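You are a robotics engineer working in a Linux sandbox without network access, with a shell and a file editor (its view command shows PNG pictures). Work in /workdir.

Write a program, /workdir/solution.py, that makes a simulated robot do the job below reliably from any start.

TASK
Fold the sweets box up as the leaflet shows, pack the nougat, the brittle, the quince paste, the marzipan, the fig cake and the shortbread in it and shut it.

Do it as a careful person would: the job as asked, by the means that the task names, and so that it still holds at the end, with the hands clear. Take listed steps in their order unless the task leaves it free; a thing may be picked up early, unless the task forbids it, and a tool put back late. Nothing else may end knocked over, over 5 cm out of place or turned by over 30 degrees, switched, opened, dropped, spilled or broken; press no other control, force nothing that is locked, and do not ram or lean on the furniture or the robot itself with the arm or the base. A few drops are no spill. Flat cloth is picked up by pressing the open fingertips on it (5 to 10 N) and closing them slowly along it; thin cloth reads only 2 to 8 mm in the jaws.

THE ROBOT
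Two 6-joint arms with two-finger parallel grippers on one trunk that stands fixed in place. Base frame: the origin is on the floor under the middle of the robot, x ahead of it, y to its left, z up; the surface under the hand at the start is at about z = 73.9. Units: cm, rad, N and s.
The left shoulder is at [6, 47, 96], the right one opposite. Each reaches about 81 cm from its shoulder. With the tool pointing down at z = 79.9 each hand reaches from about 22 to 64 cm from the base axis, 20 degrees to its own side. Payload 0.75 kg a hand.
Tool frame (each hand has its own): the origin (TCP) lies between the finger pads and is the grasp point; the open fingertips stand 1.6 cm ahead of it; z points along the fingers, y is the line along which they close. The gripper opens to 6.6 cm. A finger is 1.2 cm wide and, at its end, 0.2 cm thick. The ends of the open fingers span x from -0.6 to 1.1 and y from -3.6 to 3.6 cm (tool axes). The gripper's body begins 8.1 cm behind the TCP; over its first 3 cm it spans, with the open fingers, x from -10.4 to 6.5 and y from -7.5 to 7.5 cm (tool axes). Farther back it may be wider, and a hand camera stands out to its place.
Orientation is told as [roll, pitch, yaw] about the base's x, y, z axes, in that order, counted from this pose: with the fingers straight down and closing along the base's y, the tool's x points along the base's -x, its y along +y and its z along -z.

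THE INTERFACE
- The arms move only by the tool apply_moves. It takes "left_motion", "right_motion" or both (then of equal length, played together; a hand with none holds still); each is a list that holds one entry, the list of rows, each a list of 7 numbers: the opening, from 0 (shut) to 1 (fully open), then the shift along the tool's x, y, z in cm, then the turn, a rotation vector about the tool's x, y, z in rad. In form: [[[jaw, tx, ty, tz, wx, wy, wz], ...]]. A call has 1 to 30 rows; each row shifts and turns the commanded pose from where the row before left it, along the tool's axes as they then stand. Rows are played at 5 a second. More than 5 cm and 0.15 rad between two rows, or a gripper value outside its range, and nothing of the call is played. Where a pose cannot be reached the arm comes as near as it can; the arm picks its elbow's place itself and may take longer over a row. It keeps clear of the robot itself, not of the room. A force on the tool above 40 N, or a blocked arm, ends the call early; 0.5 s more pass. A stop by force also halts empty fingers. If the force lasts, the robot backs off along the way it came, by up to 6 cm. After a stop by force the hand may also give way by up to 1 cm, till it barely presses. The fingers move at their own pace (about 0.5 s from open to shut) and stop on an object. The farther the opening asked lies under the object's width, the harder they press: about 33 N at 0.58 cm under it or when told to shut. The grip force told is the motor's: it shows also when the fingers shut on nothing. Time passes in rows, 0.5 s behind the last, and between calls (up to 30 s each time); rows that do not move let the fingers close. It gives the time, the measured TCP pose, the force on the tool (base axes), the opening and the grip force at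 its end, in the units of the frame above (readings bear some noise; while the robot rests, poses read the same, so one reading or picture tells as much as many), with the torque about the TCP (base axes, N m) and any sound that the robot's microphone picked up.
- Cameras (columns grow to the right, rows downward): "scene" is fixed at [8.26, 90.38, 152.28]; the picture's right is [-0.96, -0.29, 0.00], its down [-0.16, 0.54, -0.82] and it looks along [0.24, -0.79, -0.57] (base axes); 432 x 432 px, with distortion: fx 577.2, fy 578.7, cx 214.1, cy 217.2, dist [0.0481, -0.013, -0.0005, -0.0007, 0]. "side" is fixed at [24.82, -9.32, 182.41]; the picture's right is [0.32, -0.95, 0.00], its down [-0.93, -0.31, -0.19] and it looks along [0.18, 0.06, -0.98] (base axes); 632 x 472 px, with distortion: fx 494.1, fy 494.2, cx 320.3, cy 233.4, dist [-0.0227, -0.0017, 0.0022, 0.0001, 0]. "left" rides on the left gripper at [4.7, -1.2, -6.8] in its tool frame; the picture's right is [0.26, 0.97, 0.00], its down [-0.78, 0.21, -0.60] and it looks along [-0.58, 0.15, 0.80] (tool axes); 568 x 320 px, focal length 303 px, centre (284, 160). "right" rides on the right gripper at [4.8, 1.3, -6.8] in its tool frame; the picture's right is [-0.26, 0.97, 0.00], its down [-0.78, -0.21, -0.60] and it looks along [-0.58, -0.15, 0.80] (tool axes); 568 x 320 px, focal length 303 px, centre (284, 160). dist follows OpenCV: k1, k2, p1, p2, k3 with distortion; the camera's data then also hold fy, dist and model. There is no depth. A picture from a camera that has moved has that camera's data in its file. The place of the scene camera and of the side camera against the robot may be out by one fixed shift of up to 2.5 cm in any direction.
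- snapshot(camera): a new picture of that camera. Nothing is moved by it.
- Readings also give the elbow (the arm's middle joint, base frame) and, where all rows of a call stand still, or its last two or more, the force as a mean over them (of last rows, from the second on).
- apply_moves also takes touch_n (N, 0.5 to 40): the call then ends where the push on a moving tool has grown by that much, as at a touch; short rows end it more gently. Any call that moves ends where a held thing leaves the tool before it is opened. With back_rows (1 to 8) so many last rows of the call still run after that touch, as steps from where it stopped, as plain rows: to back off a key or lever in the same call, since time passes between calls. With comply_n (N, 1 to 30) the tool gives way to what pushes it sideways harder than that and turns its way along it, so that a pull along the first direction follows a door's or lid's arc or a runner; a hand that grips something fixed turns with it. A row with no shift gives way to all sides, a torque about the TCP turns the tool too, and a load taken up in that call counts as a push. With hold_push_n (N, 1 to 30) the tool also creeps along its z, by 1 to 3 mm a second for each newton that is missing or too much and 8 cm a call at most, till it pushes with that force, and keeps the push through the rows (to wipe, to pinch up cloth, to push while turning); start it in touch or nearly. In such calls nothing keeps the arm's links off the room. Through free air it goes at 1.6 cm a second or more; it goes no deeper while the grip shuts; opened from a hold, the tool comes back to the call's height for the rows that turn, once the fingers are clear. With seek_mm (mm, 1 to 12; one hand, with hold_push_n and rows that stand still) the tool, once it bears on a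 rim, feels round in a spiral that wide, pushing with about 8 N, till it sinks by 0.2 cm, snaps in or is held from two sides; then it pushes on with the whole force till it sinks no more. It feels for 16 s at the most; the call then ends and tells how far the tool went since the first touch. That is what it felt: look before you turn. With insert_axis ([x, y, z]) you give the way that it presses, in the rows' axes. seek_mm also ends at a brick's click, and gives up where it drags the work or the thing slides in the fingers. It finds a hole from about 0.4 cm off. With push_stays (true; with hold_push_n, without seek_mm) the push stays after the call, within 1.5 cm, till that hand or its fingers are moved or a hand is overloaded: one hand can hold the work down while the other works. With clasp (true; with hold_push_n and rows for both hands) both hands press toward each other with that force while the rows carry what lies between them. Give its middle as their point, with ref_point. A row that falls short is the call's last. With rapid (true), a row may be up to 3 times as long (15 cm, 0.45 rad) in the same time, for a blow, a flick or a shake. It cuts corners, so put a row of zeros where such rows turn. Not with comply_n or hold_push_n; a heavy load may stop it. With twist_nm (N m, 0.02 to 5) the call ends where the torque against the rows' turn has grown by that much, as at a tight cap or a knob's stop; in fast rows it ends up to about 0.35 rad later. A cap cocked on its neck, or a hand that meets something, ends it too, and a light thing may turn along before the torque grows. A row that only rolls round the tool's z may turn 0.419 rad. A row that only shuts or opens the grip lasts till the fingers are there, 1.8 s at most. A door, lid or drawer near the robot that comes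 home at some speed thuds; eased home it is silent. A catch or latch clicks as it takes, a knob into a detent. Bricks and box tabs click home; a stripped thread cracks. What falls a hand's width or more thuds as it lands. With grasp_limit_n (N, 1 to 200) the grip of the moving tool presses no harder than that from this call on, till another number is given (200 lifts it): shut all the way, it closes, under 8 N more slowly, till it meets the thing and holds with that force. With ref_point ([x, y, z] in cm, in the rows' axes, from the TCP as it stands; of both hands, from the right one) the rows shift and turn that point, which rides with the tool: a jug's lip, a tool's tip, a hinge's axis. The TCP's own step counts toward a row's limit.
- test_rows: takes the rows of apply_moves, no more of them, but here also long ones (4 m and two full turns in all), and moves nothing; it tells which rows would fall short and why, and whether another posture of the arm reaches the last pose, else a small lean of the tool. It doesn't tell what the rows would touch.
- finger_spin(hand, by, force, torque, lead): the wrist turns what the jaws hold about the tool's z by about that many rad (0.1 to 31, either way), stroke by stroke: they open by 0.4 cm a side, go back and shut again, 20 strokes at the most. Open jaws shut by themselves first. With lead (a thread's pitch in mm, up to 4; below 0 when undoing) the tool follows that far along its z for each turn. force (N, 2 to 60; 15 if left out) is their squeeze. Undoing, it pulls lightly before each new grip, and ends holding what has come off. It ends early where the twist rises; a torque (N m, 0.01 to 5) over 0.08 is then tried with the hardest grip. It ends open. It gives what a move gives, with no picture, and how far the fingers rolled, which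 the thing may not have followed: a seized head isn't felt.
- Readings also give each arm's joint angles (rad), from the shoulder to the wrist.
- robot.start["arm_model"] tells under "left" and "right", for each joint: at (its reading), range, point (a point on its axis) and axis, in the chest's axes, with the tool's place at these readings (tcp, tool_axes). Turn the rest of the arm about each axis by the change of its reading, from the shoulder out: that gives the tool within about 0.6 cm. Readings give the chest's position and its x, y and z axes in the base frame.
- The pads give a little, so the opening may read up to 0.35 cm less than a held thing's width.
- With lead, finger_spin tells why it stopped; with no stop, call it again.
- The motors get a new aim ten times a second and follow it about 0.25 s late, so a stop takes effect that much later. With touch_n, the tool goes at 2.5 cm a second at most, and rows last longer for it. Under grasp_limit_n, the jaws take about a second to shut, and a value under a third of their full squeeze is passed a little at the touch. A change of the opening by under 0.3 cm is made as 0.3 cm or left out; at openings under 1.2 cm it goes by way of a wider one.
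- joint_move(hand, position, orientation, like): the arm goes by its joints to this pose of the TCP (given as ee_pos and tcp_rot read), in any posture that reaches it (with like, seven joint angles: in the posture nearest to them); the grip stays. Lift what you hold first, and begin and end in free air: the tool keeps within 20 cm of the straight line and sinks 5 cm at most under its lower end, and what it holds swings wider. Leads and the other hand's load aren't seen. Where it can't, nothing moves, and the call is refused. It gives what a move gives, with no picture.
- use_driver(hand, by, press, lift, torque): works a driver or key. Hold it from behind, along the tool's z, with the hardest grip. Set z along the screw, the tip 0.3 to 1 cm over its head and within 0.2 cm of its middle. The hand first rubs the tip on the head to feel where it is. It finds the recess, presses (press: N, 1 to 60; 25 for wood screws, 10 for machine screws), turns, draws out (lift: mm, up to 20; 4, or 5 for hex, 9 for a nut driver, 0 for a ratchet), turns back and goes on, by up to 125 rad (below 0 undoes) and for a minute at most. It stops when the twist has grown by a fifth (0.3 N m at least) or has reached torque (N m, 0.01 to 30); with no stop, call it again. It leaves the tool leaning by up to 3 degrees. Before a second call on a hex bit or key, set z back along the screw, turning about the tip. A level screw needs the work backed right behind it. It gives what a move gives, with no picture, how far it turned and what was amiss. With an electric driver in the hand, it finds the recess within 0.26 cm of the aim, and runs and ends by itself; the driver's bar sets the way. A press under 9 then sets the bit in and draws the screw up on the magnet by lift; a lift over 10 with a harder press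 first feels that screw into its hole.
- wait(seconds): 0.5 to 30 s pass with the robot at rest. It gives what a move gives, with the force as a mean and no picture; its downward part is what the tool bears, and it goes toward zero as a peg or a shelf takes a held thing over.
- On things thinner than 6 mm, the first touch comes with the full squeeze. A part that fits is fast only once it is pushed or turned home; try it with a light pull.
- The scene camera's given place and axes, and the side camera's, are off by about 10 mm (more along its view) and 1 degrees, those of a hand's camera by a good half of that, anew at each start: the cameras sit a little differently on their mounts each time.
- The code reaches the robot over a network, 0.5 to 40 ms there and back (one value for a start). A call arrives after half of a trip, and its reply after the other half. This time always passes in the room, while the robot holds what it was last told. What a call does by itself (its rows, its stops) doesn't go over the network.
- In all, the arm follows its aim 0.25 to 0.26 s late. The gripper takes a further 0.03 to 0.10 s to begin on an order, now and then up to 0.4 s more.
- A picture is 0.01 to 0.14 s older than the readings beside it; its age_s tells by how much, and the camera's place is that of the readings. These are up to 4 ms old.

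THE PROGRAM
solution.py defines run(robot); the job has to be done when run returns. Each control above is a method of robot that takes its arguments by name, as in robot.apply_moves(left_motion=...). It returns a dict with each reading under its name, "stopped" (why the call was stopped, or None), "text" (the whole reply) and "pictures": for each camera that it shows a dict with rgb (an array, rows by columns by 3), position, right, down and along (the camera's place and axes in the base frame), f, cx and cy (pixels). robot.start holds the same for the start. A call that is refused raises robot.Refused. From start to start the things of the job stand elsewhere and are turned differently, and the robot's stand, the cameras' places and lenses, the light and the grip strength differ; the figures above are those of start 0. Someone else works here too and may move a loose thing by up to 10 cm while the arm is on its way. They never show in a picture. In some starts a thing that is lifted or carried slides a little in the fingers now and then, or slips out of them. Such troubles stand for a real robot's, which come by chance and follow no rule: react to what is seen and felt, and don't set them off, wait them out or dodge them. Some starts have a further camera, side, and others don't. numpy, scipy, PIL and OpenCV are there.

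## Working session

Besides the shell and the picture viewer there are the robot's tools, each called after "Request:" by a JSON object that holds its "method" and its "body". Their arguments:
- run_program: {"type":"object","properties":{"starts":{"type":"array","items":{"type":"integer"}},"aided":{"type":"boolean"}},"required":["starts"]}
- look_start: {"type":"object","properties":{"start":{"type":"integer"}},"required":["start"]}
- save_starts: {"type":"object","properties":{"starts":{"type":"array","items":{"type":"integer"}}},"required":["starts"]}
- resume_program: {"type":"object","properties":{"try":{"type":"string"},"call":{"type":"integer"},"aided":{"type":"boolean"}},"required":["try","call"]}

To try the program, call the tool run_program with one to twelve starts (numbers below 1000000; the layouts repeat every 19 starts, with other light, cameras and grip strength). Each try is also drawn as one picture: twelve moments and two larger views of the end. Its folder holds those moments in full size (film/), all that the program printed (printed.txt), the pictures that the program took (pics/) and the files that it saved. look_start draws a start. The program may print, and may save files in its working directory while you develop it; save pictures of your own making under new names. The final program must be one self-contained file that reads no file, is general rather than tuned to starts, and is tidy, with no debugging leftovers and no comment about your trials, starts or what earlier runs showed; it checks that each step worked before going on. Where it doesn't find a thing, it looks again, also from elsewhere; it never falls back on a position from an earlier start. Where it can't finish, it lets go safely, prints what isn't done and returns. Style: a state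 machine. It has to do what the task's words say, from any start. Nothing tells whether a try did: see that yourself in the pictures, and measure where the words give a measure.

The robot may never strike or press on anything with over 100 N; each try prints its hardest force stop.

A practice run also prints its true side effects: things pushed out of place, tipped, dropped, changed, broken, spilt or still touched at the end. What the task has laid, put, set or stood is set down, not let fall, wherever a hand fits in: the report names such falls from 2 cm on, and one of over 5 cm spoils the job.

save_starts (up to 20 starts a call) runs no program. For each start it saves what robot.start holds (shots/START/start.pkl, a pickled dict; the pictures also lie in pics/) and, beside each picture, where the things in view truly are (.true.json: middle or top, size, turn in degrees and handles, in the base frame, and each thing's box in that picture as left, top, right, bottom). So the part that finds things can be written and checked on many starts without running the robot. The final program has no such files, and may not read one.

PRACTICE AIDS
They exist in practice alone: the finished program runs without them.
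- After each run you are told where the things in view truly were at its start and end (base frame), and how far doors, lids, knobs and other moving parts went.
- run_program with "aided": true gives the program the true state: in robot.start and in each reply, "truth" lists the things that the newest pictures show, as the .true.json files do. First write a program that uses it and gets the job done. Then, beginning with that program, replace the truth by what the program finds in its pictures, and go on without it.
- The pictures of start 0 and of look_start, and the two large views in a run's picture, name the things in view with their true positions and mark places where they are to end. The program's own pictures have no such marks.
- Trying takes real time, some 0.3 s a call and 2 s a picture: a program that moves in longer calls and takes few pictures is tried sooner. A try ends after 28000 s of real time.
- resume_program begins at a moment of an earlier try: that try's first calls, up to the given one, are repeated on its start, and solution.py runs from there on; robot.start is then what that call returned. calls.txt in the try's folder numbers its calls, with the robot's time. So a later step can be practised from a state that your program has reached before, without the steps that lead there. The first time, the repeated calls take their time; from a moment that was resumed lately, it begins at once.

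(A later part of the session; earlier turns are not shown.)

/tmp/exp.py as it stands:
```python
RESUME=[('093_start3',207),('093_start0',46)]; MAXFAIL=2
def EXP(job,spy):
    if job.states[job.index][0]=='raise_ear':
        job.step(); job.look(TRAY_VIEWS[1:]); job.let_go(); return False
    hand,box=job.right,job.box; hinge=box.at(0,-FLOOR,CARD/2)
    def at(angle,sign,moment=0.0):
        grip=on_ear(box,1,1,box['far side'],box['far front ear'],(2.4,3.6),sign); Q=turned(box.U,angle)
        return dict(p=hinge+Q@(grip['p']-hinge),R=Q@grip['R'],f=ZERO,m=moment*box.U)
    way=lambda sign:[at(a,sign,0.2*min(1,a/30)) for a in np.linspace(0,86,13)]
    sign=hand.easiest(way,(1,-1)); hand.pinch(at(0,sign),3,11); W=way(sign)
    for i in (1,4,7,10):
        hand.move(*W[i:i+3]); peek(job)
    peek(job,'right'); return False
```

```bash
cd /workdir; cat src/d_job.py
```

```text
# ------------------------------------------------------------------------------------------------------ the job

X, Y = vec(1, 0, 0), vec(0, 1, 0)
PARKED = {'left': vec(32, 36, 20), 'right': vec(33, -48, 24)}
STATIONS = {'near side': (41.5, -24.5, 7), 'far side': (35.5, -25.5, 15), 'curling': (38, -25, 0),
            'front': (34, -13.3, 0), 'lid': (33, -14.5, 14)}
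EAR_TURNS = {'back': (-1, (3.5, 4.3), 166, 20, 91), 'front': (1, (2.4, 3.6), 160, 5, 83)}
SPRUNG = {'front wall': 51, 'wall top': 35, 'inner wall': 73, 'near side': 80, 'far side': 80}
ROLLED_IN = {'front wall': 85, 'wall top': 80, 'inner wall': 100, 'near side': 89, 'far side': 89,
             'near front ear': 90, 'far front ear': 90}
SURVEY_VIEWS = {'right': ((-90, 0, 20, 8), (90, 0, 38, -10), (135, 60, 38, -22), (0, 120, 38, -22), (-45, 0, 38, 8)),
                'left': ((-135, 0, 38, 14), (-135, 300, 38, 14), (-90, 0, 38, 4), (0, 300, 38, 4), (-45, 240, 38, 4),
                         (-45, 240, 38, 14))}
TRAY_VIEWS = ((75, 0, -6), (20, -2, -5), (110, 3, -5), (-20, 0, 0))
FRONT_VIEWS = ((-20, 2, 3), (0, 0, 0), (-45, 0, -3), (45, -5, -3))
LID_VIEWS = ((70, 0, -20), (90, 0, -15), (120, -3, -17), (20, 0, -15))
SWEET_VIEWS = ((44, 8), (44, 25), (32, 16), (56, 16), (44, 38))


class Job:
    """The states of the job. Each ends with a look at its work, and can begin anew with both hands free."""

    def __init__(self, robot):
        self.rig = Rig(robot)
        self.left, self.right = self.rig.left, self.rig.right
        self.box, self.cameras, self.sweets = Box(), {}, {}
        self.held_down = self.view = None
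        self.states = [('survey',),
                       ('bring', 'near side'), ('raise_ear', 'near'), ('fold_side', 'near'),
                       ('turn_ear', 'near', 'back'), ('turn_ear', 'near', 'front'),
                       ('bring', 'far side'), ('raise_ear', 'far'), ('fold_side', 'far'),
                       ('turn_ear', 'far', 'back'), ('turn_ear', 'far', 'front'),
                       ('bring', 'curling'), ('tip',), ('curl',), ('crease',),
                       ('bring', 'front'), ('roll_in',), ('click',),
                       ('bring', 'lid'), ('raise_lid', 'flat'), ('lift_wing', 'far wing'), ('lift_wing', 'near wing'),
                       ('press', 'flap'), ('press', 'far wing'), ('press', 'near wing'), ('raise_lid', 'folded'),
                       *[('pack', name) for name in SWEETS], ('shut',), ('check',)]
        self.index, self.failures = 0, Counter()

    def step(self):
        """Runs one state. A state may name an earlier one to go back to. False when the job is over."""
        state = self.states[self.index]
        try:
            earlier = getattr(self, state[0])(*state[1:])
        except Trouble as trouble:
            print(f"{' '.join(state)}: {trouble}")
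            earlier = state
            self.let_go()
        if earlier:
            self.failures[state] += 1
            if self.failures[state] > 3:
                self.let_go()
                print('Not done:', ', '.join(' '.join(later) for later in self.states[self.index:]))
                return False
        self.index = self.states.index(earlier) if earlier else self.index + 1
        return self.index < len(self.states)

    def let_go(self):
        """Frees and parks both hands. A move by the joints also sets right a command that a stop has left amiss."""
        self.view = None
        for hand in (self.right, self.left):
            with suppress(Trouble):
                if hand is self.left and self.held_down:
                    self.unhold()
                elif hand.p[2] < 18 or hand.jaw < 1:
                    hand.release(OPEN if hand.opening() > 0.09 else 0, 4)
            with suppress(Trouble):
                hand.rise(PARKED[hand.name][2])
            with suppress(Trouble):
                self.park(hand)

    def park(self, hand):
        hand.rise(14)
        hand.jump(dict(p=PARKED[hand.name], R=TOOL_DOWN))

    # --- looking

    def picture(self, hand, target, R, distance, lowest):
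        """A view of the target from at least that far and that high, or None if the arm cannot get there."""
        camera = self.cameras[hand.name]
        for extra in (0, 4, 8, 12, 18):
            point = camera.aim(target, R, distance + extra)
            body = point['p'] + BODY @ R.T
            if point['p'][2] > lowest and (body[:, 0] < 55 + 0.35 * body[:, 2]).all() and hand.margin([point]) > 0.12:
                hand.rise(lowest, OPEN)
                with suppress(Refusal):
                    hand.jump(point, detour=False)
                    return camera.shoot()
        return None

    def look(self, views=TRAY_VIEWS, **creases):
        """Measures the pose of the box, and the creases that are named with how far off they may be."""
        box = self.box
        creases = {name.replace('_', ' '): spread for name, spread in creases.items()}
        lowest = 15 + (LID + WALL) * sin(min(90, box['back wall'] + box['lid'])) * 0.8
        seen = False
        for azimuth, u, v in views:
            R = turned(UP, box['yaw'] + azimuth) @ TOOL_DOWN
            view = self.picture(self.right, box.at(u, v, 0), R, 36, lowest)
            for slack, count in ((1, 70), (7, 300)) if view else ():
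                spreads = {name: spread * min(2, slack) for name, spread in creases.items()}
                fit = BoxFit(view, box, dict(x=0.8 * slack, y=0.8 * slack, yaw=2.5 * slack, **spreads))
                if fit.by_area(count).by_edges().quality > 0.65:
                    box.update(fit.values())
                    self.view = view
                    if fit.doubt() < 4.5:
                        return box
                    seen = True
                    break
        if not seen:
            raise Trouble('the box does not look as it should')
        return box

    def survey(self):
        """Finds the blank, and from views of it how each arm and camera truly stands."""
        for hand in (self.left, self.right):
            hand.offsets = np.zeros(6)
            hand.anchor()
            hand.rise(14, OPEN)
            self.cameras[hand.name] = Camera(hand)
        self.park(self.left)
        views = [self.picture(self.right, vec(42, -22, 0), TOOL_DOWN, 44, 20)]
        if not views[0]:
            raise Trouble('the hand cannot get over the table')
        self.cameras['right'].learn_card(views)
        views[0].refresh()
        self.box = Box(**BoxFit(views[0], Box(x=42, y=-19), dict(x=7, y=7, yaw=25)).by_area(300).values())
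        for hand in (self.right, self.left):
            own = [self.picture(hand, self.box.at(0, v, 0), leaning(arc(X, Y, heading), lean, arc(Y, -X, azimuth)), 28, 11)
                   for azimuth, heading, lean, v in SURVEY_VIEWS[hand.name]]
            own = [view for view in own if view]
            self.park(hand)
            self.cameras[hand.name].learn_card(own)
            self.cameras[hand.name].learn_mount(own)
            views += own
        agreeing = calibrate(views, self.box)
        for hand in (self.left, self.right):
            hand.p, hand.R = hand.pose_at(hand.q)
        if min(agreeing) < 4:
            raise Trouble('the views of the blank do not agree')

    # --- moving and holding the box

    def is_at(self, pose, slack=1):
        return norm(self.box.pose[:2] - pose[:2]) < 1.3 * slack and abs(self.box['yaw'] - pose[2]) < 3.5 * slack

    def bring(self, station, slack=1):
        """Moves the box to where the hands reach the work: by a side wall, or dragged while it is flat."""
        goal = STATIONS[station]
        if not self.view:
            self.look()
        for _ in range(5):
            if self.is_at(goal, slack):
                return
            self.unhold()
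            side = next((side for side in ('far', 'near') if self.box[f'{side} side'] > 70), None)
            if side:
                self.take_side(side, goal)
                self.right.release(4, 7)
            else:
                self.drag(goal)
                self.left.move(dict(p=self.left.p + vec(0, 10, 2)))
            self.look()
        if not self.is_at(goal, slack):
            raise Trouble('the box does not stay where it is put')

    def begin(self, views=TRAY_VIEWS, hold=None, **creases):
        """The box as a state finds it: seen afresh after a mishap, at its station, and held down if asked for."""
        if not self.view:
            self.look(views, **creases)
        self.bring(next(state[1] for state in self.states[self.index::-1] if state[0] == 'bring'), 2.5)
        if hold and hold != self.held_down:
            pose = self.box.pose
            self.hold_down(hold)
            self.look(views, **dict.fromkeys(creases, 4))
            if not self.is_at(pose, 2):
                raise Trouble('the box has moved')
        return self.box

    def drag(self, goal, force=11):
        box, end = self.box, self.box.placed(*goal)
        left, right = Blade(self.left, self.left.heading(box.at(0, 14, 0)), 40), Blade(self.right, X, 0)
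        spots = [spot for spot in ((0, 12.6), (-6, 12.6), (-7, 18), (0, 18))
                 if self.left.margin([left.at(b.at(*spot, z)) for b, z in ((box, 9), (box, 0), (end, 0))]) > 0.08]
        tips = {left: spots[0], right: (np.clip(42 - box.at(0, -22, 0)[0], -6, 7), -22)} if spots else {right: (0, -9)}
        count = int(max(norm(end.at(*spot, 0) - box.at(*spot, 0)) for spot in tips.values()) / 1.5) + 2
        ways, ends = {}, {}
        for blade, spot in tips.items():
            points = [between(box, goal, i / count).at(*spot, CARD) for i in range(count + 1)]
            pull = force * (0.42 * unit(points[-1] - points[0]) - UP)
            blade.hover(points[0], 2)
            ways[blade.hand] = [blade.at(points[0], n=2), blade.at(points[0], -force * UP, n=2),
                                *[blade.at(p, pull) for p in points], dict(n=2)]
            ends[blade] = points[-1]
        self.rig.together(ways)
        lags = {blade: (p - blade.tip()) * vec(1, 1, 0) for blade, p in ends.items()}
        self.rig.together({blade.hand: [dict(p=blade.hand.p + 0.8 * lags[blade], n=3), dict(n=2), dict(f=-force * UP),
                                        blade.at(p, n=2), blade.at(p + 9 * UP)] for blade, p in ends.items()})
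        self.box = end

    def hold_down(self, hold):
        self.unhold()
        tip = self.box.at(*hold.place)
        blade = Blade(self.left, -self.box.V if hold.square else self.left.heading(tip), hold.lean)
        blade.hover(tip, 2.5, 9 if hold.square else 12)
        blade.press(tip, 12)
        self.held_down = hold

    def unhold(self):
        if self.held_down:
            self.held_down, p = None, self.left.p
            self.left.move(dict(f=ZERO, n=2), dict(p=p + vec(0, 1, 4)), dict(p=p + vec(0, 12, 10)))

    def take_side(self, side, goal):
        """Takes a side wall and carries the box by it. Returns the sign of the grip."""
        box, s, hand = self.box, SIDES[side], self.right
        count = int(norm(box.pose[:2] - goal[:2]) / 1.5 + abs(box['yaw'] - goal[2]) / 4) + 2

        def way(sign):
            return [on_side(between(box, goal, i / count), s, 88, sign, 0.4) for i in range(count + 1)]

        sign = hand.easiest(way, (1, -1))
        hand.pinch(on_side(box, s, box[f'{side} side'] + 2, sign), 4, 12)
        hand.move(*way(sign))
        hand.trim(1)
        self.box = box.placed(*goal)
        return sign

    # --- the side walls and their ears

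    def pry(self, s, depth):
        """Presses a fingertip against the end of a back ear and lifts it by friction. True if it has not slid off."""
        hand, box, V = self.right, self.box, self.box.V
        blade, edge = Blade(hand, V, 12, OPEN), box.at(12.7 * s, -15.45, 0)
        push = (box.at(7 * s, 18.5, 0) - edge) / (18.5 + 15.45)
        blade.hover(edge - 0.7 * V, 1.5)
        hand.move(blade.at(edge - 0.7 * V + 0.1 * UP, n=3))
        for force in (1, 3, 5):
            if hand.force()[2] < 8:
                hand.move(blade.at(edge - 0.7 * V, -force * UP, n=2))
        low = edge + (blade.tip()[2] - depth) * UP
        hand.move(blade.at(low - 0.7 * V), blade.at(low + 0.5 * V, n=3), blade.at(low + 0.5 * V, 2 * push, n=2))
        touch = blade.tip()
        hand.move(blade.at(touch, 6 * push, n=2),
                  *[blade.at(touch + 5.6 * (V - arc(V, -UP, a)), (6 - a / 20) * arc(push, -UP, a))
                    for a in np.linspace(0, 32, 7)], {})
        tip = blade.tip()
        hand.move(blade.at(tip - 0.5 * V, n=3), blade.at(edge - 1.5 * V + tip[2] * UP, n=2))
        return (tip - touch) @ V < 1.55

    def raise_ear(self, side):
        """Pries a back ear off the table, then gets a fingertip under it and bends it up."""
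        s, name, hand = SIDES[side], f'{side} back ear', self.right
        box = self.begin(hold=blank_hold(7 * s))
        any(self.pry(s, depth) for depth in (0, 0.1, -0.06))
        blade = Blade(hand, box.V, 22, OPEN)

        def at(v, z, force=0, n=2):
            return blade.at(box.at(12.7 * s, v, z), force * box.V, n=n)

        hand.move(at(-16.7, 0.8, n=3), at(-16.6, 0.45))
        hand.trim(1)
        hand.move(at(-14.8, 0.45), at(-12.2, 1.3, 1), at(-10.9, 3, 1.5, 3), at(-9.6, 3.5, 1.5), {}, at(-15, 4), at(-17, 7))
        box[name] = 40
        return None if self.look(**{name: 25})[name] > 35 else ('raise_ear', side)

    def fold_side(self, side):
        """Takes the raised ear and by it folds the side wall well past upright, so that it stays."""
        s, name, ear, hand = SIDES[side], f'{side} side', f'{side} back ear', self.right
        box = self.begin(hold=blank_hold(7 * s), **{name: 35, ear: 30})
        if box[name] > 74:
            return None
        if box[name] < 30 and box[ear] < 30:
            return 'raise_ear', side
        side_angle, ear_angle, where = box[name], box[ear], (1.4, 3.0)
        slant = angle_of(sin(side_angle), cos(side_angle) * sin(ear_angle))

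        def way(sign):
            rising = [on_ear(box, s, -1, side_angle + t * (88 - side_angle), ear_angle * (1 - t), where, sign,
                             slant * (1 - t), -12 * t) for t in np.linspace(0, 1, 5)]
            return rising + [on_ear(box, s, -1, a, 0, where, sign, 0, -12 * (a < 115), f=-(2 + 0.12 * (a - 90)) * UP,
                                    m=-s * box.V * 0.4 * (a - 70) / 70) for a in np.linspace(97, 138, 7)]

        sign = hand.easiest(way, (1, -1))
        hand.pinch(way(sign)[0], 3.5, 9)
        hand.move(*way(sign)[1:])
        hand.check_pinch()
        self.rig.call('wait', seconds=6)
        hand.move(*[on_ear(box, s, -1, a, 0, where, sign, f=ZERO) for a in np.linspace(131, 82, 7)])
        hand.release(2.5, 8)
        box.update({name: 80, ear: 0})
        if self.look(**{name: 15, ear: 10})[name] < 72:
            raise Trouble('the side wall has not stayed up')
        return None

    def turn_ear(self, side, end):
        """Turns an ear in. The back ears, on which the back wall could jam, go farther and longer."""
< truncated lines 300-461 >
....right.move(dict(f=-10 * UP, n=2))
            if z < 1.8:
                break
        if inner_tip() > 2.5:
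            raise Trouble('the inner wall does not go down')
        hand.move(at(10.75, 1, 0, 1.6, 0, 0, 3))

    def seat_tabs(self):
        """The right hand presses on the front while the left one pushes the tabs over the floor and into their slots."""
        left, right, box = self.left, self.right, self.box
        thumb, top = Blade(right, arc(box.V, -box.U, 18), 58), box.at(8.3, 11, 5.3)
        thumb.R = max((thumb.R, flipped(thumb.R)), key=lambda R: right.margin([dict(p=top, R=R)]) - 0.2 * R[0, 0])
        right.move(dict(f=ZERO, n=2), dict(p=right.p + 8 * UP + 6 * box.U))
        right.move(thumb.at(top + 4 * UP - 3 * box.V), thumb.at(top + 1.7 * UP))
        right.trim()
        for reading in (22, 28, 31):
            thumb.press(top, 8)
            thumb.bear(top, reading)
            for squeeze in (12, 20):
                if 'click' not in self.rig.heard:
                    left.move(dict(jaw=0, n=7), grasp_limit_n=squeeze)
            thumb.bear(top, 31)
            right.move(thumb.at(top, n=3), thumb.at(top + UP))
            if 'click' in self.rig.heard:
                break
            left.move(dict(jaw=1.9, n=4), grasp_limit_n=200)
        right.move(thumb.at(top + 4 * UP - 3 * box.V), thumb.at(top + 14 * UP - 8 * box.V))

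    def click(self):
        """Presses on the inner edge of the front until the tabs click home."""
        hand = self.left
        if self.begin(FRONT_VIEWS, front_wall=30)['front wall'] < 78:
            self.box.update(SPRUNG)
            return 'roll_in',
        for u in (-1, 2, -4):
            tip = self.box.at(u, 8.7, 5.25)
            blade = Blade(hand, hand.heading(tip), 56)
            blade.hover(tip, 2)
            blade.press(tip, 12)
            blade.bear(tip, 28)
            if 'click' not in self.rig.heard:
                blade.bear(tip, 33)
            hand.move(blade.at(tip, n=3), blade.at(tip + 2 * UP + self.box.V), blade.at(tip + 5 * UP + 4 * self.box.V))
            if 'click' in self.rig.heard:
                hand.move(dict(p=hand.p + vec(0, 12, 4)))
                self.box.update({'wall top': 90, 'inner wall': 90})
                self.view = None
                return None
        raise Trouble('the tabs have not clicked')

    # --- the lid

    def lid_slope(self):
        return self.box['back wall'] + self.box['lid']

    def lid_clearance(self):
        return 9 + (LID + WALL) * sin(self.lid_slope())

    def raise_lid(self, stage):
        """Swings the lid up by its flap, so that it stays high enough for a hand to get at it."""
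        hand, box = self.right, self.begin(LID_VIEWS, FLOOR_HOLD, back_wall=10, lid=12)
        now = vec(box['back wall'], box['lid'], box['flap'])
        top, rest = vec(30, 72, min(62, box['flap'])), vec(max(10, box['back wall']), 16, box['flap'])

        def swing(option, a, b, count):
            return [Lid(box, *at[:2]).grip('flap', at[2], (2.3, 0), *option) for at in np.linspace(a, b, count)]

        option = hand.easiest(lambda option: swing(option, now, top, 13), [(1, 0), (-1, 0), (1, -20), (-1, -20)])
        way = swing(option, now, top, 13)
        hand.pinch(way[0], 5 if stage == 'flat' else 3.5, self.lid_clearance() + 3, 4.5)
        hand.move(*way[1:], dict(n=10))
        hand.check_pinch()
        hand.move(*swing(option, top, rest, 7)[1:])
        hand.release(3.5, 6)
        box['lid'] = 19
        self.look(LID_VIEWS, back_wall=10, lid=10)
        if self.lid_slope() < 18:
            raise Trouble('the lid has not stayed up')

    def lift_wing(self, part):
        """Takes a wing of the raised lid from its end and bends it up."""
        hand = self.right
        box = self.begin(LID_VIEWS, FLOOR_HOLD, back_wall=10, lid=12, **{part: 30})
        if box[part] > 45:
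            return None
        lid = Lid(box, box['back wall'], box['lid'])

        def way(option):
            return [lid.grip(part, a, (1.4, 14.5), *option, m=lid.axis(part) * 0.4 * min(1, a / 60))
                    for a in np.linspace(max(0, box[part]), 126, 12)]

        option = max(((sign, slant) for sign in (1, -1) for slant in (70, 78, 86)), key=lambda o: hand.margin(way(o)))
        if hand.margin(way(option)) < 0.06:
            return 'raise_lid', 'flat'
        hand.pinch(way(option)[0], 5, self.lid_clearance(), 5.5)
        hand.move(*way(option)[1:], dict(n=5))
        hand.check_pinch()
        hand.move(*[lid.grip(part, a, (1.4, 14.5), *option, f=ZERO) for a in np.linspace(118, 68, 6)])
        hand.release(3, 6)
        box[part] = 64
        if self.look(LID_VIEWS, back_wall=8, lid=8, **{part: 20})[part] < 40:
            raise Trouble('the wing has not stayed up')
        box[part] = 64
        return None

    def press(self, part):
        """Lays the lid on the table and presses a wing or the flap nearly flat on it, so that it stays upright."""
        hand = self.right
        box = self.begin(LID_VIEWS, FLOOR_HOLD, back_wall=10, lid=12, **{part: 30})
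        if part != 'flap' and box[part] < 30:
            return 'lift_wing', part
        flat, where = Lid(box, 0, 0), (2.8, {'flap': 0, 'far wing': 9.5, 'near wing': 11}[part])
        first = 0 if box[part] < 30 else 84

        def way(sign):
            down = [Lid(box, box['back wall'] * (1 - t), box['lid'] * (1 - t))
                    .grip(part, first + min(1, 1.3 * t) * (84 - first), where, sign) for t in np.linspace(0, 1, 7)]
            return down + [flat.grip(part, a, where, sign, f=-max(0, a / 10 - 8) * UP,
                                     m=flat.axis(part) * (a - 79) / 240) for a in np.linspace(90, 139, 8)]

        def pressing(angle, force, n=1):
            return dict(p=flat.grip(part, angle, where, sign)['p'], f=-force * UP, n=n)

        sign = hand.easiest(way, (1, -1))
        hand.pinch(way(sign)[0], 5.5, self.lid_clearance() + 3, 4)
        hand.move(*way(sign)[1:])
        hand.check_pinch()
        hand.move(pressing(146, 8), pressing(154, 10), pressing(160, 12), pressing(163, 12, 2), grasp_limit_n=9)
        for force in (17, 22):
            if hand.pose()[0][2] > 0.85 and hand.force()[2] < 24:
                hand.move(pressing(163, force, 2))
        self.rig.call('wait', seconds=5)
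        hand.move(pressing(150, 6, 2), *[flat.grip(part, a, where, sign, f=ZERO) for a in np.linspace(132, 92, 6)],
                  grasp_limit_n=200)
        hand.release(2.5, 6)
        box.update({part: 90, 'back wall': 5, 'lid': -5})
        if self.look(LID_VIEWS, back_wall=4, lid=4, **{part: 12})[part] < 72:
            raise Trouble(f'the {part} has not stayed upright')
        box[part] = 90
        return None

    # --- the sweets

    def packed(self, name):
        """Where the latest look at the box shows the sweet in it, or None."""
        found = find_sweet(self.view, SWEETS[name], self.box.at(0, 0, CARD), 11)
        return found if found.score > 0.3 and np.abs(self.box.local(found.p)).max() < FLOOR else None

    def in_slot(self, name, found):
        return bool(found) and norm(self.box.local(found.p)[:2] - SWEETS[name].slot) < 2

    def find(self, name):
        """Where a sweet lies on the table; all that are seen on the way are noted."""
        for x, y in SWEET_VIEWS:
            if name in self.sweets:
                break
            view = self.picture(self.left, vec(x, y, 0), TOOL_DOWN, 38, 14)
            for other, sweet in SWEETS.items() if view else ():
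                found = find_sweet(view, sweet, vec(44, 14, 0), 32)
                if found.score > 0.3 and np.abs(self.box.local(found.p)).max() > FLOOR:
                    self.sweets[other] = found
        if name not in self.sweets:
            raise Trouble(f'the {name} is not to be seen')
        return self.sweets.pop(name)

    def way_to_pack(self, sweet, found):
        """The waypoints from a grasp of the sweet to just over its slot, and the width of that grasp.

        The hand has to lean to reach the slot, so it takes the sweet with as nearly that lean as it can.
        """
        hand, box, (u, v) = self.left, self.box, sweet.slot
        lean = next((lean for lean in range(12, 45, 3) if hand.margin(
            [dict(p=box.at(u, v - 0.5, z), R=leaning(-box.V, lean, box.U)) for z in (8, 1)]) > 0.03), 45)
        setting, options = leaning(-box.V, lean, box.U), []
        for turn in (0, 90, 180, 270) if sweet.length < 5.5 else (0, 180):
            for skew in (0, -12, 12):
                heading = arc(X, Y, found.yaw + turn + skew)
                if heading @ hand.heading(found.p) > -0.2:
                    options += [(abs(lean - own) + 1.5 * abs(skew) + 4 * (turn % 180 > 0), own, heading,
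                                 sweet.length if turn % 180 else sweet.width) for own in range(0, 46, 3)]
        for _, own, heading, width in sorted(options, key=lambda option: option[0]):
            R, over = leaning(heading, own, np.cross(UP, heading)), 6.6 + abs(sin(lean - own)) * sweet.length / 2
            if hand.margin([dict(p=found.p + z * UP, R=R) for z in (8, 0.6)]) < 0.03:
                continue
            if np.abs(box.local(found.p)).max() < FLOOR:
                lanes = [[found.p + over * UP]]
            else:
                lanes = [[found.p + 3.8 * UP, box.at(lane, 19, 4.2), box.at(lane, 15.5, over)] for lane in (max(u, 0), 6)]
                lanes.append([found.p + over * UP, box.at(6, 15.5, over)])
            for lane in lanes:
                route = [found.p + 0.65 * UP, *lane, box.at(u, v, over), box.at(u, v, 3.4)]
                for turn in range(2, len(route) - 1):
                    way = [dict(p=p, R=R if i < turn else setting) for i, p in enumerate(route)]
                    if hand.margin(way, 0) > 0.02:
                        return way, width
        raise Trouble('the sweet is out of reach')

    def close_in(self, name, found):
        """Measures the sweet from near by, brings the open fingers over it and makes sure that it is still there."""
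        hand, camera, sweet = self.left, self.cameras['left'], SWEETS[name]
        for _ in range(3):
            closing = self.way_to_pack(sweet, found)[0][0]['R'][:, 1]
            views = (self.picture(hand, found.p + UP, leaning(np.cross(closing, UP), lean, closing), 19, 8) for lean in (0, 12, 24))
            view = next(filter(None, views), None)
            before, found = found, find_sweet(view, sweet, found.p, 13) if view else found
            if found.score < 0.25:
                raise Trouble(f'the {name} is not where it was')
            if norm(found.p - before.p) < 3:
                way, width = self.way_to_pack(sweet, found)
                hand.jump(dict(way[0], p=found.p + 8 * UP))
                hand.hover(dict(way[0], p=found.p + 3.3 * UP), min(OPEN, width + 2.2), 8)
                close = find_sweet(camera.shoot(), sweet, found.p, 1.5)
                if close.score > 0.2 and norm(close.p - found.p) < 1.2 and abs(sin(close.yaw - found.yaw)) < 0.25:
                    return way, width
        raise Trouble(f'the {name} does not keep its place')

    def pack(self, name):
        hand = self.left
        if self.held_down:
            self.unhold()
            self.view = None
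        self.begin()
        found = self.packed(name)
        if self.in_slot(name, found):
            return
        way, width = self.close_in(name, found or self.find(name))
        hand.move(dict(way[0], n=3))
        hand.move(dict(jaw=0, n=6), grasp_limit_n=5)
        gripped = hand.opening()
        if not -0.7 < gripped - width < 0.9:
            raise Trouble(f'the {name} is not in the fingers')
        try:
            hand.move(*way[1:])
            hand.trim()
        except Trouble:
            if hand.opening() > gripped - 0.8:
                hand.move(dict(p=hand.p + (way[-2]['p'] - hand.p) * UP), dict(way[0], p=way[0]['p'] + 6 * UP), dict(way[0], n=4))
            raise
        hand.move(dict(p=hand.p - 2.7 * UP, n=4), {})
        hand.move(dict(jaw=min(OPEN, gripped + 1), n=3), way[-2], dict(p=way[-2]['p'] + 24 * self.box.V + 4 * UP), grasp_limit_n=200)
        self.look()
        if not self.in_slot(name, self.packed(name)):
            raise Trouble(f'the {name} is not in its place')

    # --- shutting

    def shut(self):
        """The right hand pushes the back wall up and tips the lid over; the left one tucks the flap in."""
        left, right = self.left, self.right
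        box = self.begin(LID_VIEWS, FRONT_HOLD, back_wall=10, lid=12)
        upright = Blade(right, box.V, 66).R

        def push(v, z, lean, jaw=0, force=0, n=1):
            blade = Blade(right, box.V, lean, jaw)
            blade.R = turned(box.U, lean - 66) @ upright
            return blade.at(box.at(0, v, z), force * box.V, jaw=jaw, ramp=True, n=n)

        finger = Blade(left, left.heading(box.at(0, 8.8, 0)), 56)

        def tuck(angle, gap=0.0, n=1):
            return finger.at(box.at(0, LID * sin(angle) - FLOOR + gap, max(5.7, 3.05 + LID * cos(angle))), n=n)

        lid = Lid(box, box['back wall'], box['lid'])
        _, v, z = box.local(lid.hinge + 16.5 * lid.along - 1.5 * lid.inside)
        v, z = min(v, -24), min(z, 13)
        right.hover(push(v - 10, z, 66), 0, self.lid_clearance() + 2)
        right.move(push(v, z, 66), push(-24, 13, 66), push(-18, 13, 66), push(-15.5, 9, 66, n=3), push(-14.5, 4.3, 66, n=4),
                   push(-10.4, 4.2, 66, 0, 2, 6))
        if box.local(right.pose()[0])[1] < -11.5:
            raise Trouble('the back wall does not come up')
        right.move(push(-10.4, 4.2, 66, OPEN, 2, 5), push(-10.6, 4.2, 25, OPEN, n=8))
        self.held_down = None
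        left.move(dict(f=ZERO, n=2), finger.at(box.at(0, 10.5, 5.8)), finger.at(box.at(0, 14, 7)), tuck(69, 3.5))
        right.move(push(-10.6, 4.2, 21, OPEN, n=3))
        left.trim()
        left.move(tuck(69, n=5))
        self.rig.together({left: [tuck(a, -0.1, 4) for a in (75.5, 82)],
                           right: [push(-10.6, 4.2, 90 - a, OPEN, n=4) for a in (75.5, 82)]})
        left.move(finger.at(box.at(0, 12, 8), n=3))
        right.move(push(-10.4, 4.2, 8, OPEN, n=4))
        top = box.at(0, 7.5, 5.3)
        finger = Blade(left, left.heading(top), 38)
        finger.hover(top, 3)
        finger.press(top, 16)
        right.move(dict(p=right.p - 2 * box.V + 3 * UP, f=ZERO, n=3), dict(p=right.p - 2 * box.V + 12 * UP))
        left.move(finger.at(top, n=2), finger.at(top + 2 * UP, n=4), finger.at(top + 10 * UP + 16 * box.V))
        box.update({'back wall': 88, 'lid': 90, 'flap': 90})

    def check(self):
        box = self.look(back_wall=15, lid=15)
        if box['back wall'] + box['lid'] < 170:
            print('The lid has not stayed shut.')
            return 'shut',
        return None


def run(robot):
    job = Job(robot)
    while job.step():
        pass
```

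```bash
cd /workdir; sed -n 298,465p src/d_job.py
```

```text
    def turn_ear(self, side, end):
        """Turns an ear in. The back ears, on which the back wall could jam, go farther and longer."""
        s, name, hand = SIDES[side], f'{side} {end} ear', self.right
        way_end, where, top, rows, rest = EAR_TURNS[end]
        box = self.begin(hold=blank_hold(7 * s if end == 'back' else 2 - 3 * s), **{name: 40})
        upright = box[f'{side} side']

        def way(sign):
            return [on_ear(box, s, way_end, upright + (88 - upright) * min(1, 3 * t), box[name] + t * (top - box[name]),
                           where, sign) for t in np.linspace(0, 1, 9)]

        sign = hand.easiest(way, (1, -1))
        hand.pinch(way(sign)[0], 3.5, 11, 4)
        hand.move(*way(sign)[1:], dict(n=rows))
        hand.check_pinch()
        hand.move(*[on_ear(box, s, way_end, 84, a, where, sign) for a in np.linspace(top - 10, rest, 4)])
        hand.release(2.5, 7)
        box[name] = rest
        if self.look(**{name: 25})[name] < 45:
            raise Trouble('the ear has not stayed turned in')
        box[name] = rest

    # --- the front wall

    def tip(self):
        """Tips the tray onto its back wall by a front ear. That crease then keeps the lid off the table."""
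        self.unhold()
        hand, box = self.right, self.begin()
        hinge = box.at(0, -FLOOR, CARD / 2)

        def at(angle, sign, moment=0.0):
            grip = on_ear(box, 1, 1, box['far side'], box['far front ear'], (2.4, 3.6), sign)
            Q = turned(box.U, angle)
            return dict(p=hinge + Q @ (grip['p'] - hinge), R=Q @ grip['R'], f=ZERO, m=moment * box.U)

        def way(sign):
            return [at(a, sign, 0.2 * min(1, a / 30)) for a in np.linspace(0, 86, 13)]

        sign = hand.easiest(way, (1, -1))
        hand.pinch(at(0, sign), 3, 11)
        hand.move(*way(sign)[1:], dict(n=15), *[at(a, sign) for a in np.linspace(79, 0, 12)])
        hand.release(2.5, 7)
        box.update({'back wall': 22, 'lid': 8})
        self.look(LID_VIEWS, back_wall=12, lid=8)
        if box['back wall'] + box['lid'] < 20:
            raise Trouble('the lid has not stayed up')

    def hold_floor(self):
        """The right hand holds the floor down, leaving room for the left one at the front."""
        hand, box = self.right, self.box
        R = leaning(box.V, 28, box.U)
        point = dict(p=box.at(-2, -2.5, 0.55), R=R if R[:, 0] @ box.V > 0 else flipped(R))
        hand.hover(dict(point, p=point['p'] + 4 * UP), 0, 18)
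        hand.move(dict(point, n=2), dict(f=-7 * UP, n=2))
        hand.move(dict(f=-np.clip(25 - hand.force()[2], 7, 18) * UP, n=2))

    def curl(self):
        """The right hand lifts the tray, the left one gets under the inner wall and raises the front."""
        left, right = self.left, self.right
        if self.begin(FRONT_VIEWS, front_wall=15, inner_wall=8)['front wall'] > 22:
            return
        sign = self.take_side('near', STATIONS['curling'])
        box = self.box
        blade = Blade(left, -box.V, 48, OPEN)
        blade.hover(box.at(-3, 23.5, 0), 3)
        right.move(dict(on_side(box, -1, 88, sign, 6), n=4))
        left.move(blade.at(box.at(-3, 22, 1.6)), blade.at(box.at(-3, 18, 1.6), n=3))
        right.move(dict(on_side(box, -1, 88, sign, 1), n=4))
        right.release(4, 7)
        self.hold_floor()
        way = []
        for angle in (15, 25, 35, 45, 55, 65, 73, 73, 73):
            p, normal = under_inner_wall(box, -3, angle, 12, 3)
            way.append(blade.at(p, (2 + angle / 60) * normal))
        left.move(*way, blade.at(box.at(-3, 16, 7), n=3), blade.at(box.at(-3, 21, 7), n=2), blade.at(box.at(-3, 27, 13)),
                  blade.at(box.at(-6, 45, 16)))
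        right.move(dict(f=ZERO, n=2))
        box['front wall'] = 33
        if self.look(FRONT_VIEWS, front_wall=15, inner_wall=6)['front wall'] < 22:
            raise Trouble('the front wall has not stayed up')

    def crease(self):
        """Takes the inner wall, rolls it over to break its crease, and by it brings the box to the left hand."""
        hand, goal = self.right, STATIONS['front']
        box = self.begin(FRONT_VIEWS, front_wall=15, inner_wall=35)
        if box['inner wall'] > 55:
            return None
        if box['front wall'] < 15:
            return 'curl',
        front = box['front wall']

        def way(option):
            sign, slope = option
            p, R = on_inner_wall(box, front, front + box['inner wall'], sign)['p'], on_inner_wall(box, front, slope, sign)['R']
            return [dict(p=p - 4.5 * R[:, 2], R=R), dict(p=p, R=R),
                    *[on_inner_wall(box, front, a, sign, m=0.25 * box.U, f=-3 * UP) for a in np.linspace(slope + 6, 146, 10)],
                    *[on_inner_wall(box, a, 146, sign, m=0.35 * box.U, f=-9 * UP) for a in np.linspace(front, 14, 3)]]

        slope = next((slope for slope in (62, 66, 70) if max(hand.margin(way((s, slope))[:2]) for s in (1, -1)) > 0.03), 74)
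        option = hand.easiest(way, [(1, slope), (-1, slope)])
        sign = option[0]
        hand.pinch(way(option)[1], 4.5, 8, 4.5)
        hand.move(*way(option)[2:], dict(n=20))
        hand.check_pinch()
        hand.move(*[on_inner_wall(box, 14 + 16 * t, 141 - 41 * t, sign, f=ZERO) for t in np.linspace(0, 1, 6)],
                  *[on_inner_wall(between(box, goal, t), 30, 100, sign) for t in np.arange(1, 9) / 8])
        hand.trim(1)
        hand.release(3, 8)
        self.box = box.placed(*goal)
        self.box.update({'front wall': 23, 'wall top': 1, 'inner wall': 74})
        if self.look(FRONT_VIEWS, front_wall=10, inner_wall=20)['inner wall'] < 55:
            raise Trouble('the inner wall has not stayed bent')
        return None

    def roll_in(self):
        """Rolls the inner wall in over the ears and gets its tabs into their slots."""
        box = self.begin(FRONT_VIEWS, front_wall=30, inner_wall=15)
        if box['front wall'] > 78:
            return
        self.hold_floor()
        front = box['front wall']
        box.update(SPRUNG)
        self.fork(front)
        self.seat_tabs()
        self.left.release(OPEN, 12)
        self.left.move(dict(p=self.left.p + vec(0, 16, 2)))
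        box.update(ROLLED_IN)
        with suppress(Trouble):
            if self.look(FRONT_VIEWS[:2], front_wall=20)['front wall'] > 78:
                box['front wall'] = 90
                return
        box.update(SPRUNG)
        raise Trouble('the front has sprung open')

    def fork(self, front):
        """One finger of the left hand raises the front wall, the other rolls the inner wall down; then they squeeze."""
        hand, box = self.left, self.box

        def at(v, z, lean, jaw, push=0, down=0, n=4):
            """Placed by the outer fingertip."""
            blade = Blade(hand, -box.V, lean)
            half = (jaw / 2 + 0.1) * blade.up
            return dict(p=box.at(-4.5, v, z) + half, R=blade.R, jaw=jaw, f=-push * box.V - down * UP, ramp=True,
                        m=np.cross(half, push * box.V - down * UP) / 100, n=n)

        def under(angle, push=0, n=1):
            return at(FLOOR + 4.1 * cos(angle) + 0.2, max(0.7, 4.1 * sin(angle)), 44, OPEN, push, n=n)

        def inner_tip():
            p, R = hand.pose()
            return (p - R[:, 1] * np.sign(R[:, 1] @ box.V) * (hand.opening() / 2 + 0.1))[2]

        edge = FLOOR + WALL * cos(front), WALL * sin(front)
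        hand.hover(at(edge[0] + 1.7, edge[1] + 0.3, 44, OPEN, n=1), OPEN, 12)
        hand.move(at(edge[0] + 1, max(0.7, edge[1] - 1.2), 44, OPEN, n=2), under(front - 10, n=3),
                  *[under(a, a / 22) for a in np.linspace(front, 86, 9)],
                  at(10.6, 4, 44, OPEN, 4, n=2), at(10.6, 4, 44, 4.2, 3, 1), at(10.7, 4.4, 20, 3.7, 1, 5))
        for lean, force in zip((12, 5, 3, 3, 3, 3, 3, 3, 3, 3), (11, 15, 15, 18, 18, 18, 18, 18, 20, 20)):
            z = inner_tip()
            jaw = max(2.6, 0.6 + 3.1 * np.sqrt(1 - np.clip((5.8 - z) / 3, 0, 0.9) ** 2))
            try:
                hand.move(at(10.7, max(1, z - 0.3 - jaw * sin(lean)), lean, jaw, 0, force if z > 1.8 else 8, 3))
            except Slip:
                self.right.move(dict(f=-10 * UP, n=2))
            if z < 1.8:
                break
        if inner_tip() > 2.5:
            raise Trouble('the inner wall does not go down')
```

```bash
cd /workdir; cat src/c_grips.py; cat dev/exp.py; cat dev/stage.sh
```

```text
# --------------------------------------------------------------------------------------- how the hands take hold

class Blade:
    """A hand that leans towards a heading, one finger above the other, and works with the lower fingertip."""

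    def __init__(self, hand, heading, lean, jaw=0):
        self.hand, self.jaw = hand, jaw
        self.up = arc(unit(heading), UP, lean)
        R = leaning(heading, lean, self.up)
        self.R = R if R[0, 0] < 0 else flipped(R)
        self.lever = -(jaw / 2 + 0.17) * self.up

    def at(self, tip, f=ZERO, **more):
        return dict(p=tip - self.lever, R=self.R, f=f, m=np.cross(self.lever, f) / 100, **more)

    def tip(self):
        p, R = self.hand.pose()
        return p + R @ self.R.T @ self.lever

    def hover(self, tip, above, clear=9):
        self.hand.hover(self.at(tip + above * UP), self.jaw, clear)

    def press(self, tip, force):
        self.hand.move(self.at(tip, n=3), self.at(tip, -4 * UP, n=2), self.at(tip, -force * UP, n=2))

    def bear(self, tip, reading):
        """Presses harder, step by step, until the force reads about that much."""
        for _ in range(5):
            missing = reading - norm(self.hand.force())
            if missing < 2 or self.hand.f[2] < -33:
                return
            self.hand.move(self.at(tip, self.hand.f - min(7, missing / 1.7) * UP, n=2))


Hold = namedtuple('Hold', 'place lean square')
FLOOR_HOLD, FRONT_HOLD = Hold((0, 2, CARD), 30, False), Hold((0, 8.8, 5.25), 56, False)


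def blank_hold(u):
    """Where and how the left hand holds the flat inner wall down; `square` is to the box, else it is along the arm."""
    return Hold((u, 18.5, CARD), 42, True)


def on_side(box, s, angle, sign, lift=0):
    """A grip on the faces of a side wall."""
    along, normal = arc(s * box.U, UP, angle), arc(UP, -s * box.U, angle)
    return dict(p=box.at(s * FLOOR, -1, CARD / 2 + lift) + 2 * along, R=tool_axes(-along, sign * normal))


def on_ear(box, s, end, side_angle, ear_angle, where, sign, slant=0, twist=0, **more):
    """A grip on the faces of an ear, `where` it is from the side's crease and from its own.

    The tool points at the side's crease or, by the slant, at the ear's.
    """
    along, normal = arc(s * box.U, UP, side_angle), arc(UP, -s * box.U, side_angle)
    outward, face = arc(end * box.V, normal, ear_angle), arc(normal, -end * box.V, ear_angle + twist)
    p = box.at(s * FLOOR, end * EAR_CREASE, CARD / 2) + where[0] * along + where[1] * outward
    return dict(p=p, R=tool_axes(-arc(along, outward, slant), sign * face), **more)


def under_inner_wall(box, u, front_angle, bend, depth):
    """A point on the outer face of the inner wall, and the normal that points into that face."""
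    def towards(angle):
        return arc(box.V, UP, front_angle + angle)

    top = box.at(u, FLOOR, CARD / 2) + WALL * towards(0) + 0.6 * towards(bend / 2)
    return top + depth * towards(bend) - CARD / 2 * towards(bend + 90), towards(bend + 90)


def on_inner_wall(box, front_angle, slope, sign, **more):
    """A grip on the faces of the inner wall, which stands at the slope to the table."""
    p, normal = under_inner_wall(box, 0, front_angle, slope - front_angle, 1.4)
    return dict(p=p + CARD / 2 * normal, R=tool_axes(-arc(box.V, UP, slope), sign * normal), **more)


class Lid:
    """The lid at given angles of its two creases."""
    PARTS = {'near wing': -1, 'far wing': 1, 'flap': 0}

    def __init__(self, box, back_angle, lid_angle):
        self.U = box.U
        self.hinge = box.at(0, -FLOOR, CARD / 2) + WALL * arc(-box.V, UP, back_angle)
        self.along = arc(-box.V, UP, back_angle + lid_angle)
        self.inside = arc(UP, box.V, back_angle + lid_angle)

    def outward(self, part):
        return self.PARTS[part] * self.U if self.PARTS[part] else self.along

    def axis(self, part):
        return np.cross(self.outward(part), self.inside)

    def grip(self, part, angle, where, sign, slant=0, **more):
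        """A grip on the faces of a part, `where` it is from its crease and along it."""
        crease, reach = (self.along, WING_CREASE) if self.PARTS[part] else (self.U, LID)
        along, normal = arc(self.outward(part), self.inside, angle), arc(self.inside, -self.outward(part), angle)
        p = self.hinge + reach * self.outward(part) + where[0] * along + where[1] * crease
        return dict(p=p, R=tool_axes(-arc(along, crease, slant), sign * normal), **more)


def between(a, b, share):
    """The box at that share of the way from its pose to another."""
    return a.placed(*(a.pose + share * (vec(*b) - a.pose)))
RESUME=[('100_start5',315),('100_start16',436)]; MAXFAIL=2
def EXP(job,spy):
    if job.states[job.index][0]=='roll_in' and not hasattr(job,'w'):
        job.w=1; seat=job.seat_tabs; play=job.rig.play
        def s():
            def p(*a,**k): play(*a,**k); job.right.p[2]<6.5 and peek(job)
            job.rig.play=p
            try: seat()
            finally: job.rig.play=play
        job.seat_tabs=s
    return job.states[job.index]!=('bring','lid')
#!/bin/bash
# usage: dev/stage.sh "RESUME=('091_start3',120); STOP=('curl',); MAXFAIL=2"
cd /workdir; dev/build.sh && (cat dev/final.py dev/harness.py; echo "$1") > solution.py && python3 -m py_compile solution.py
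```

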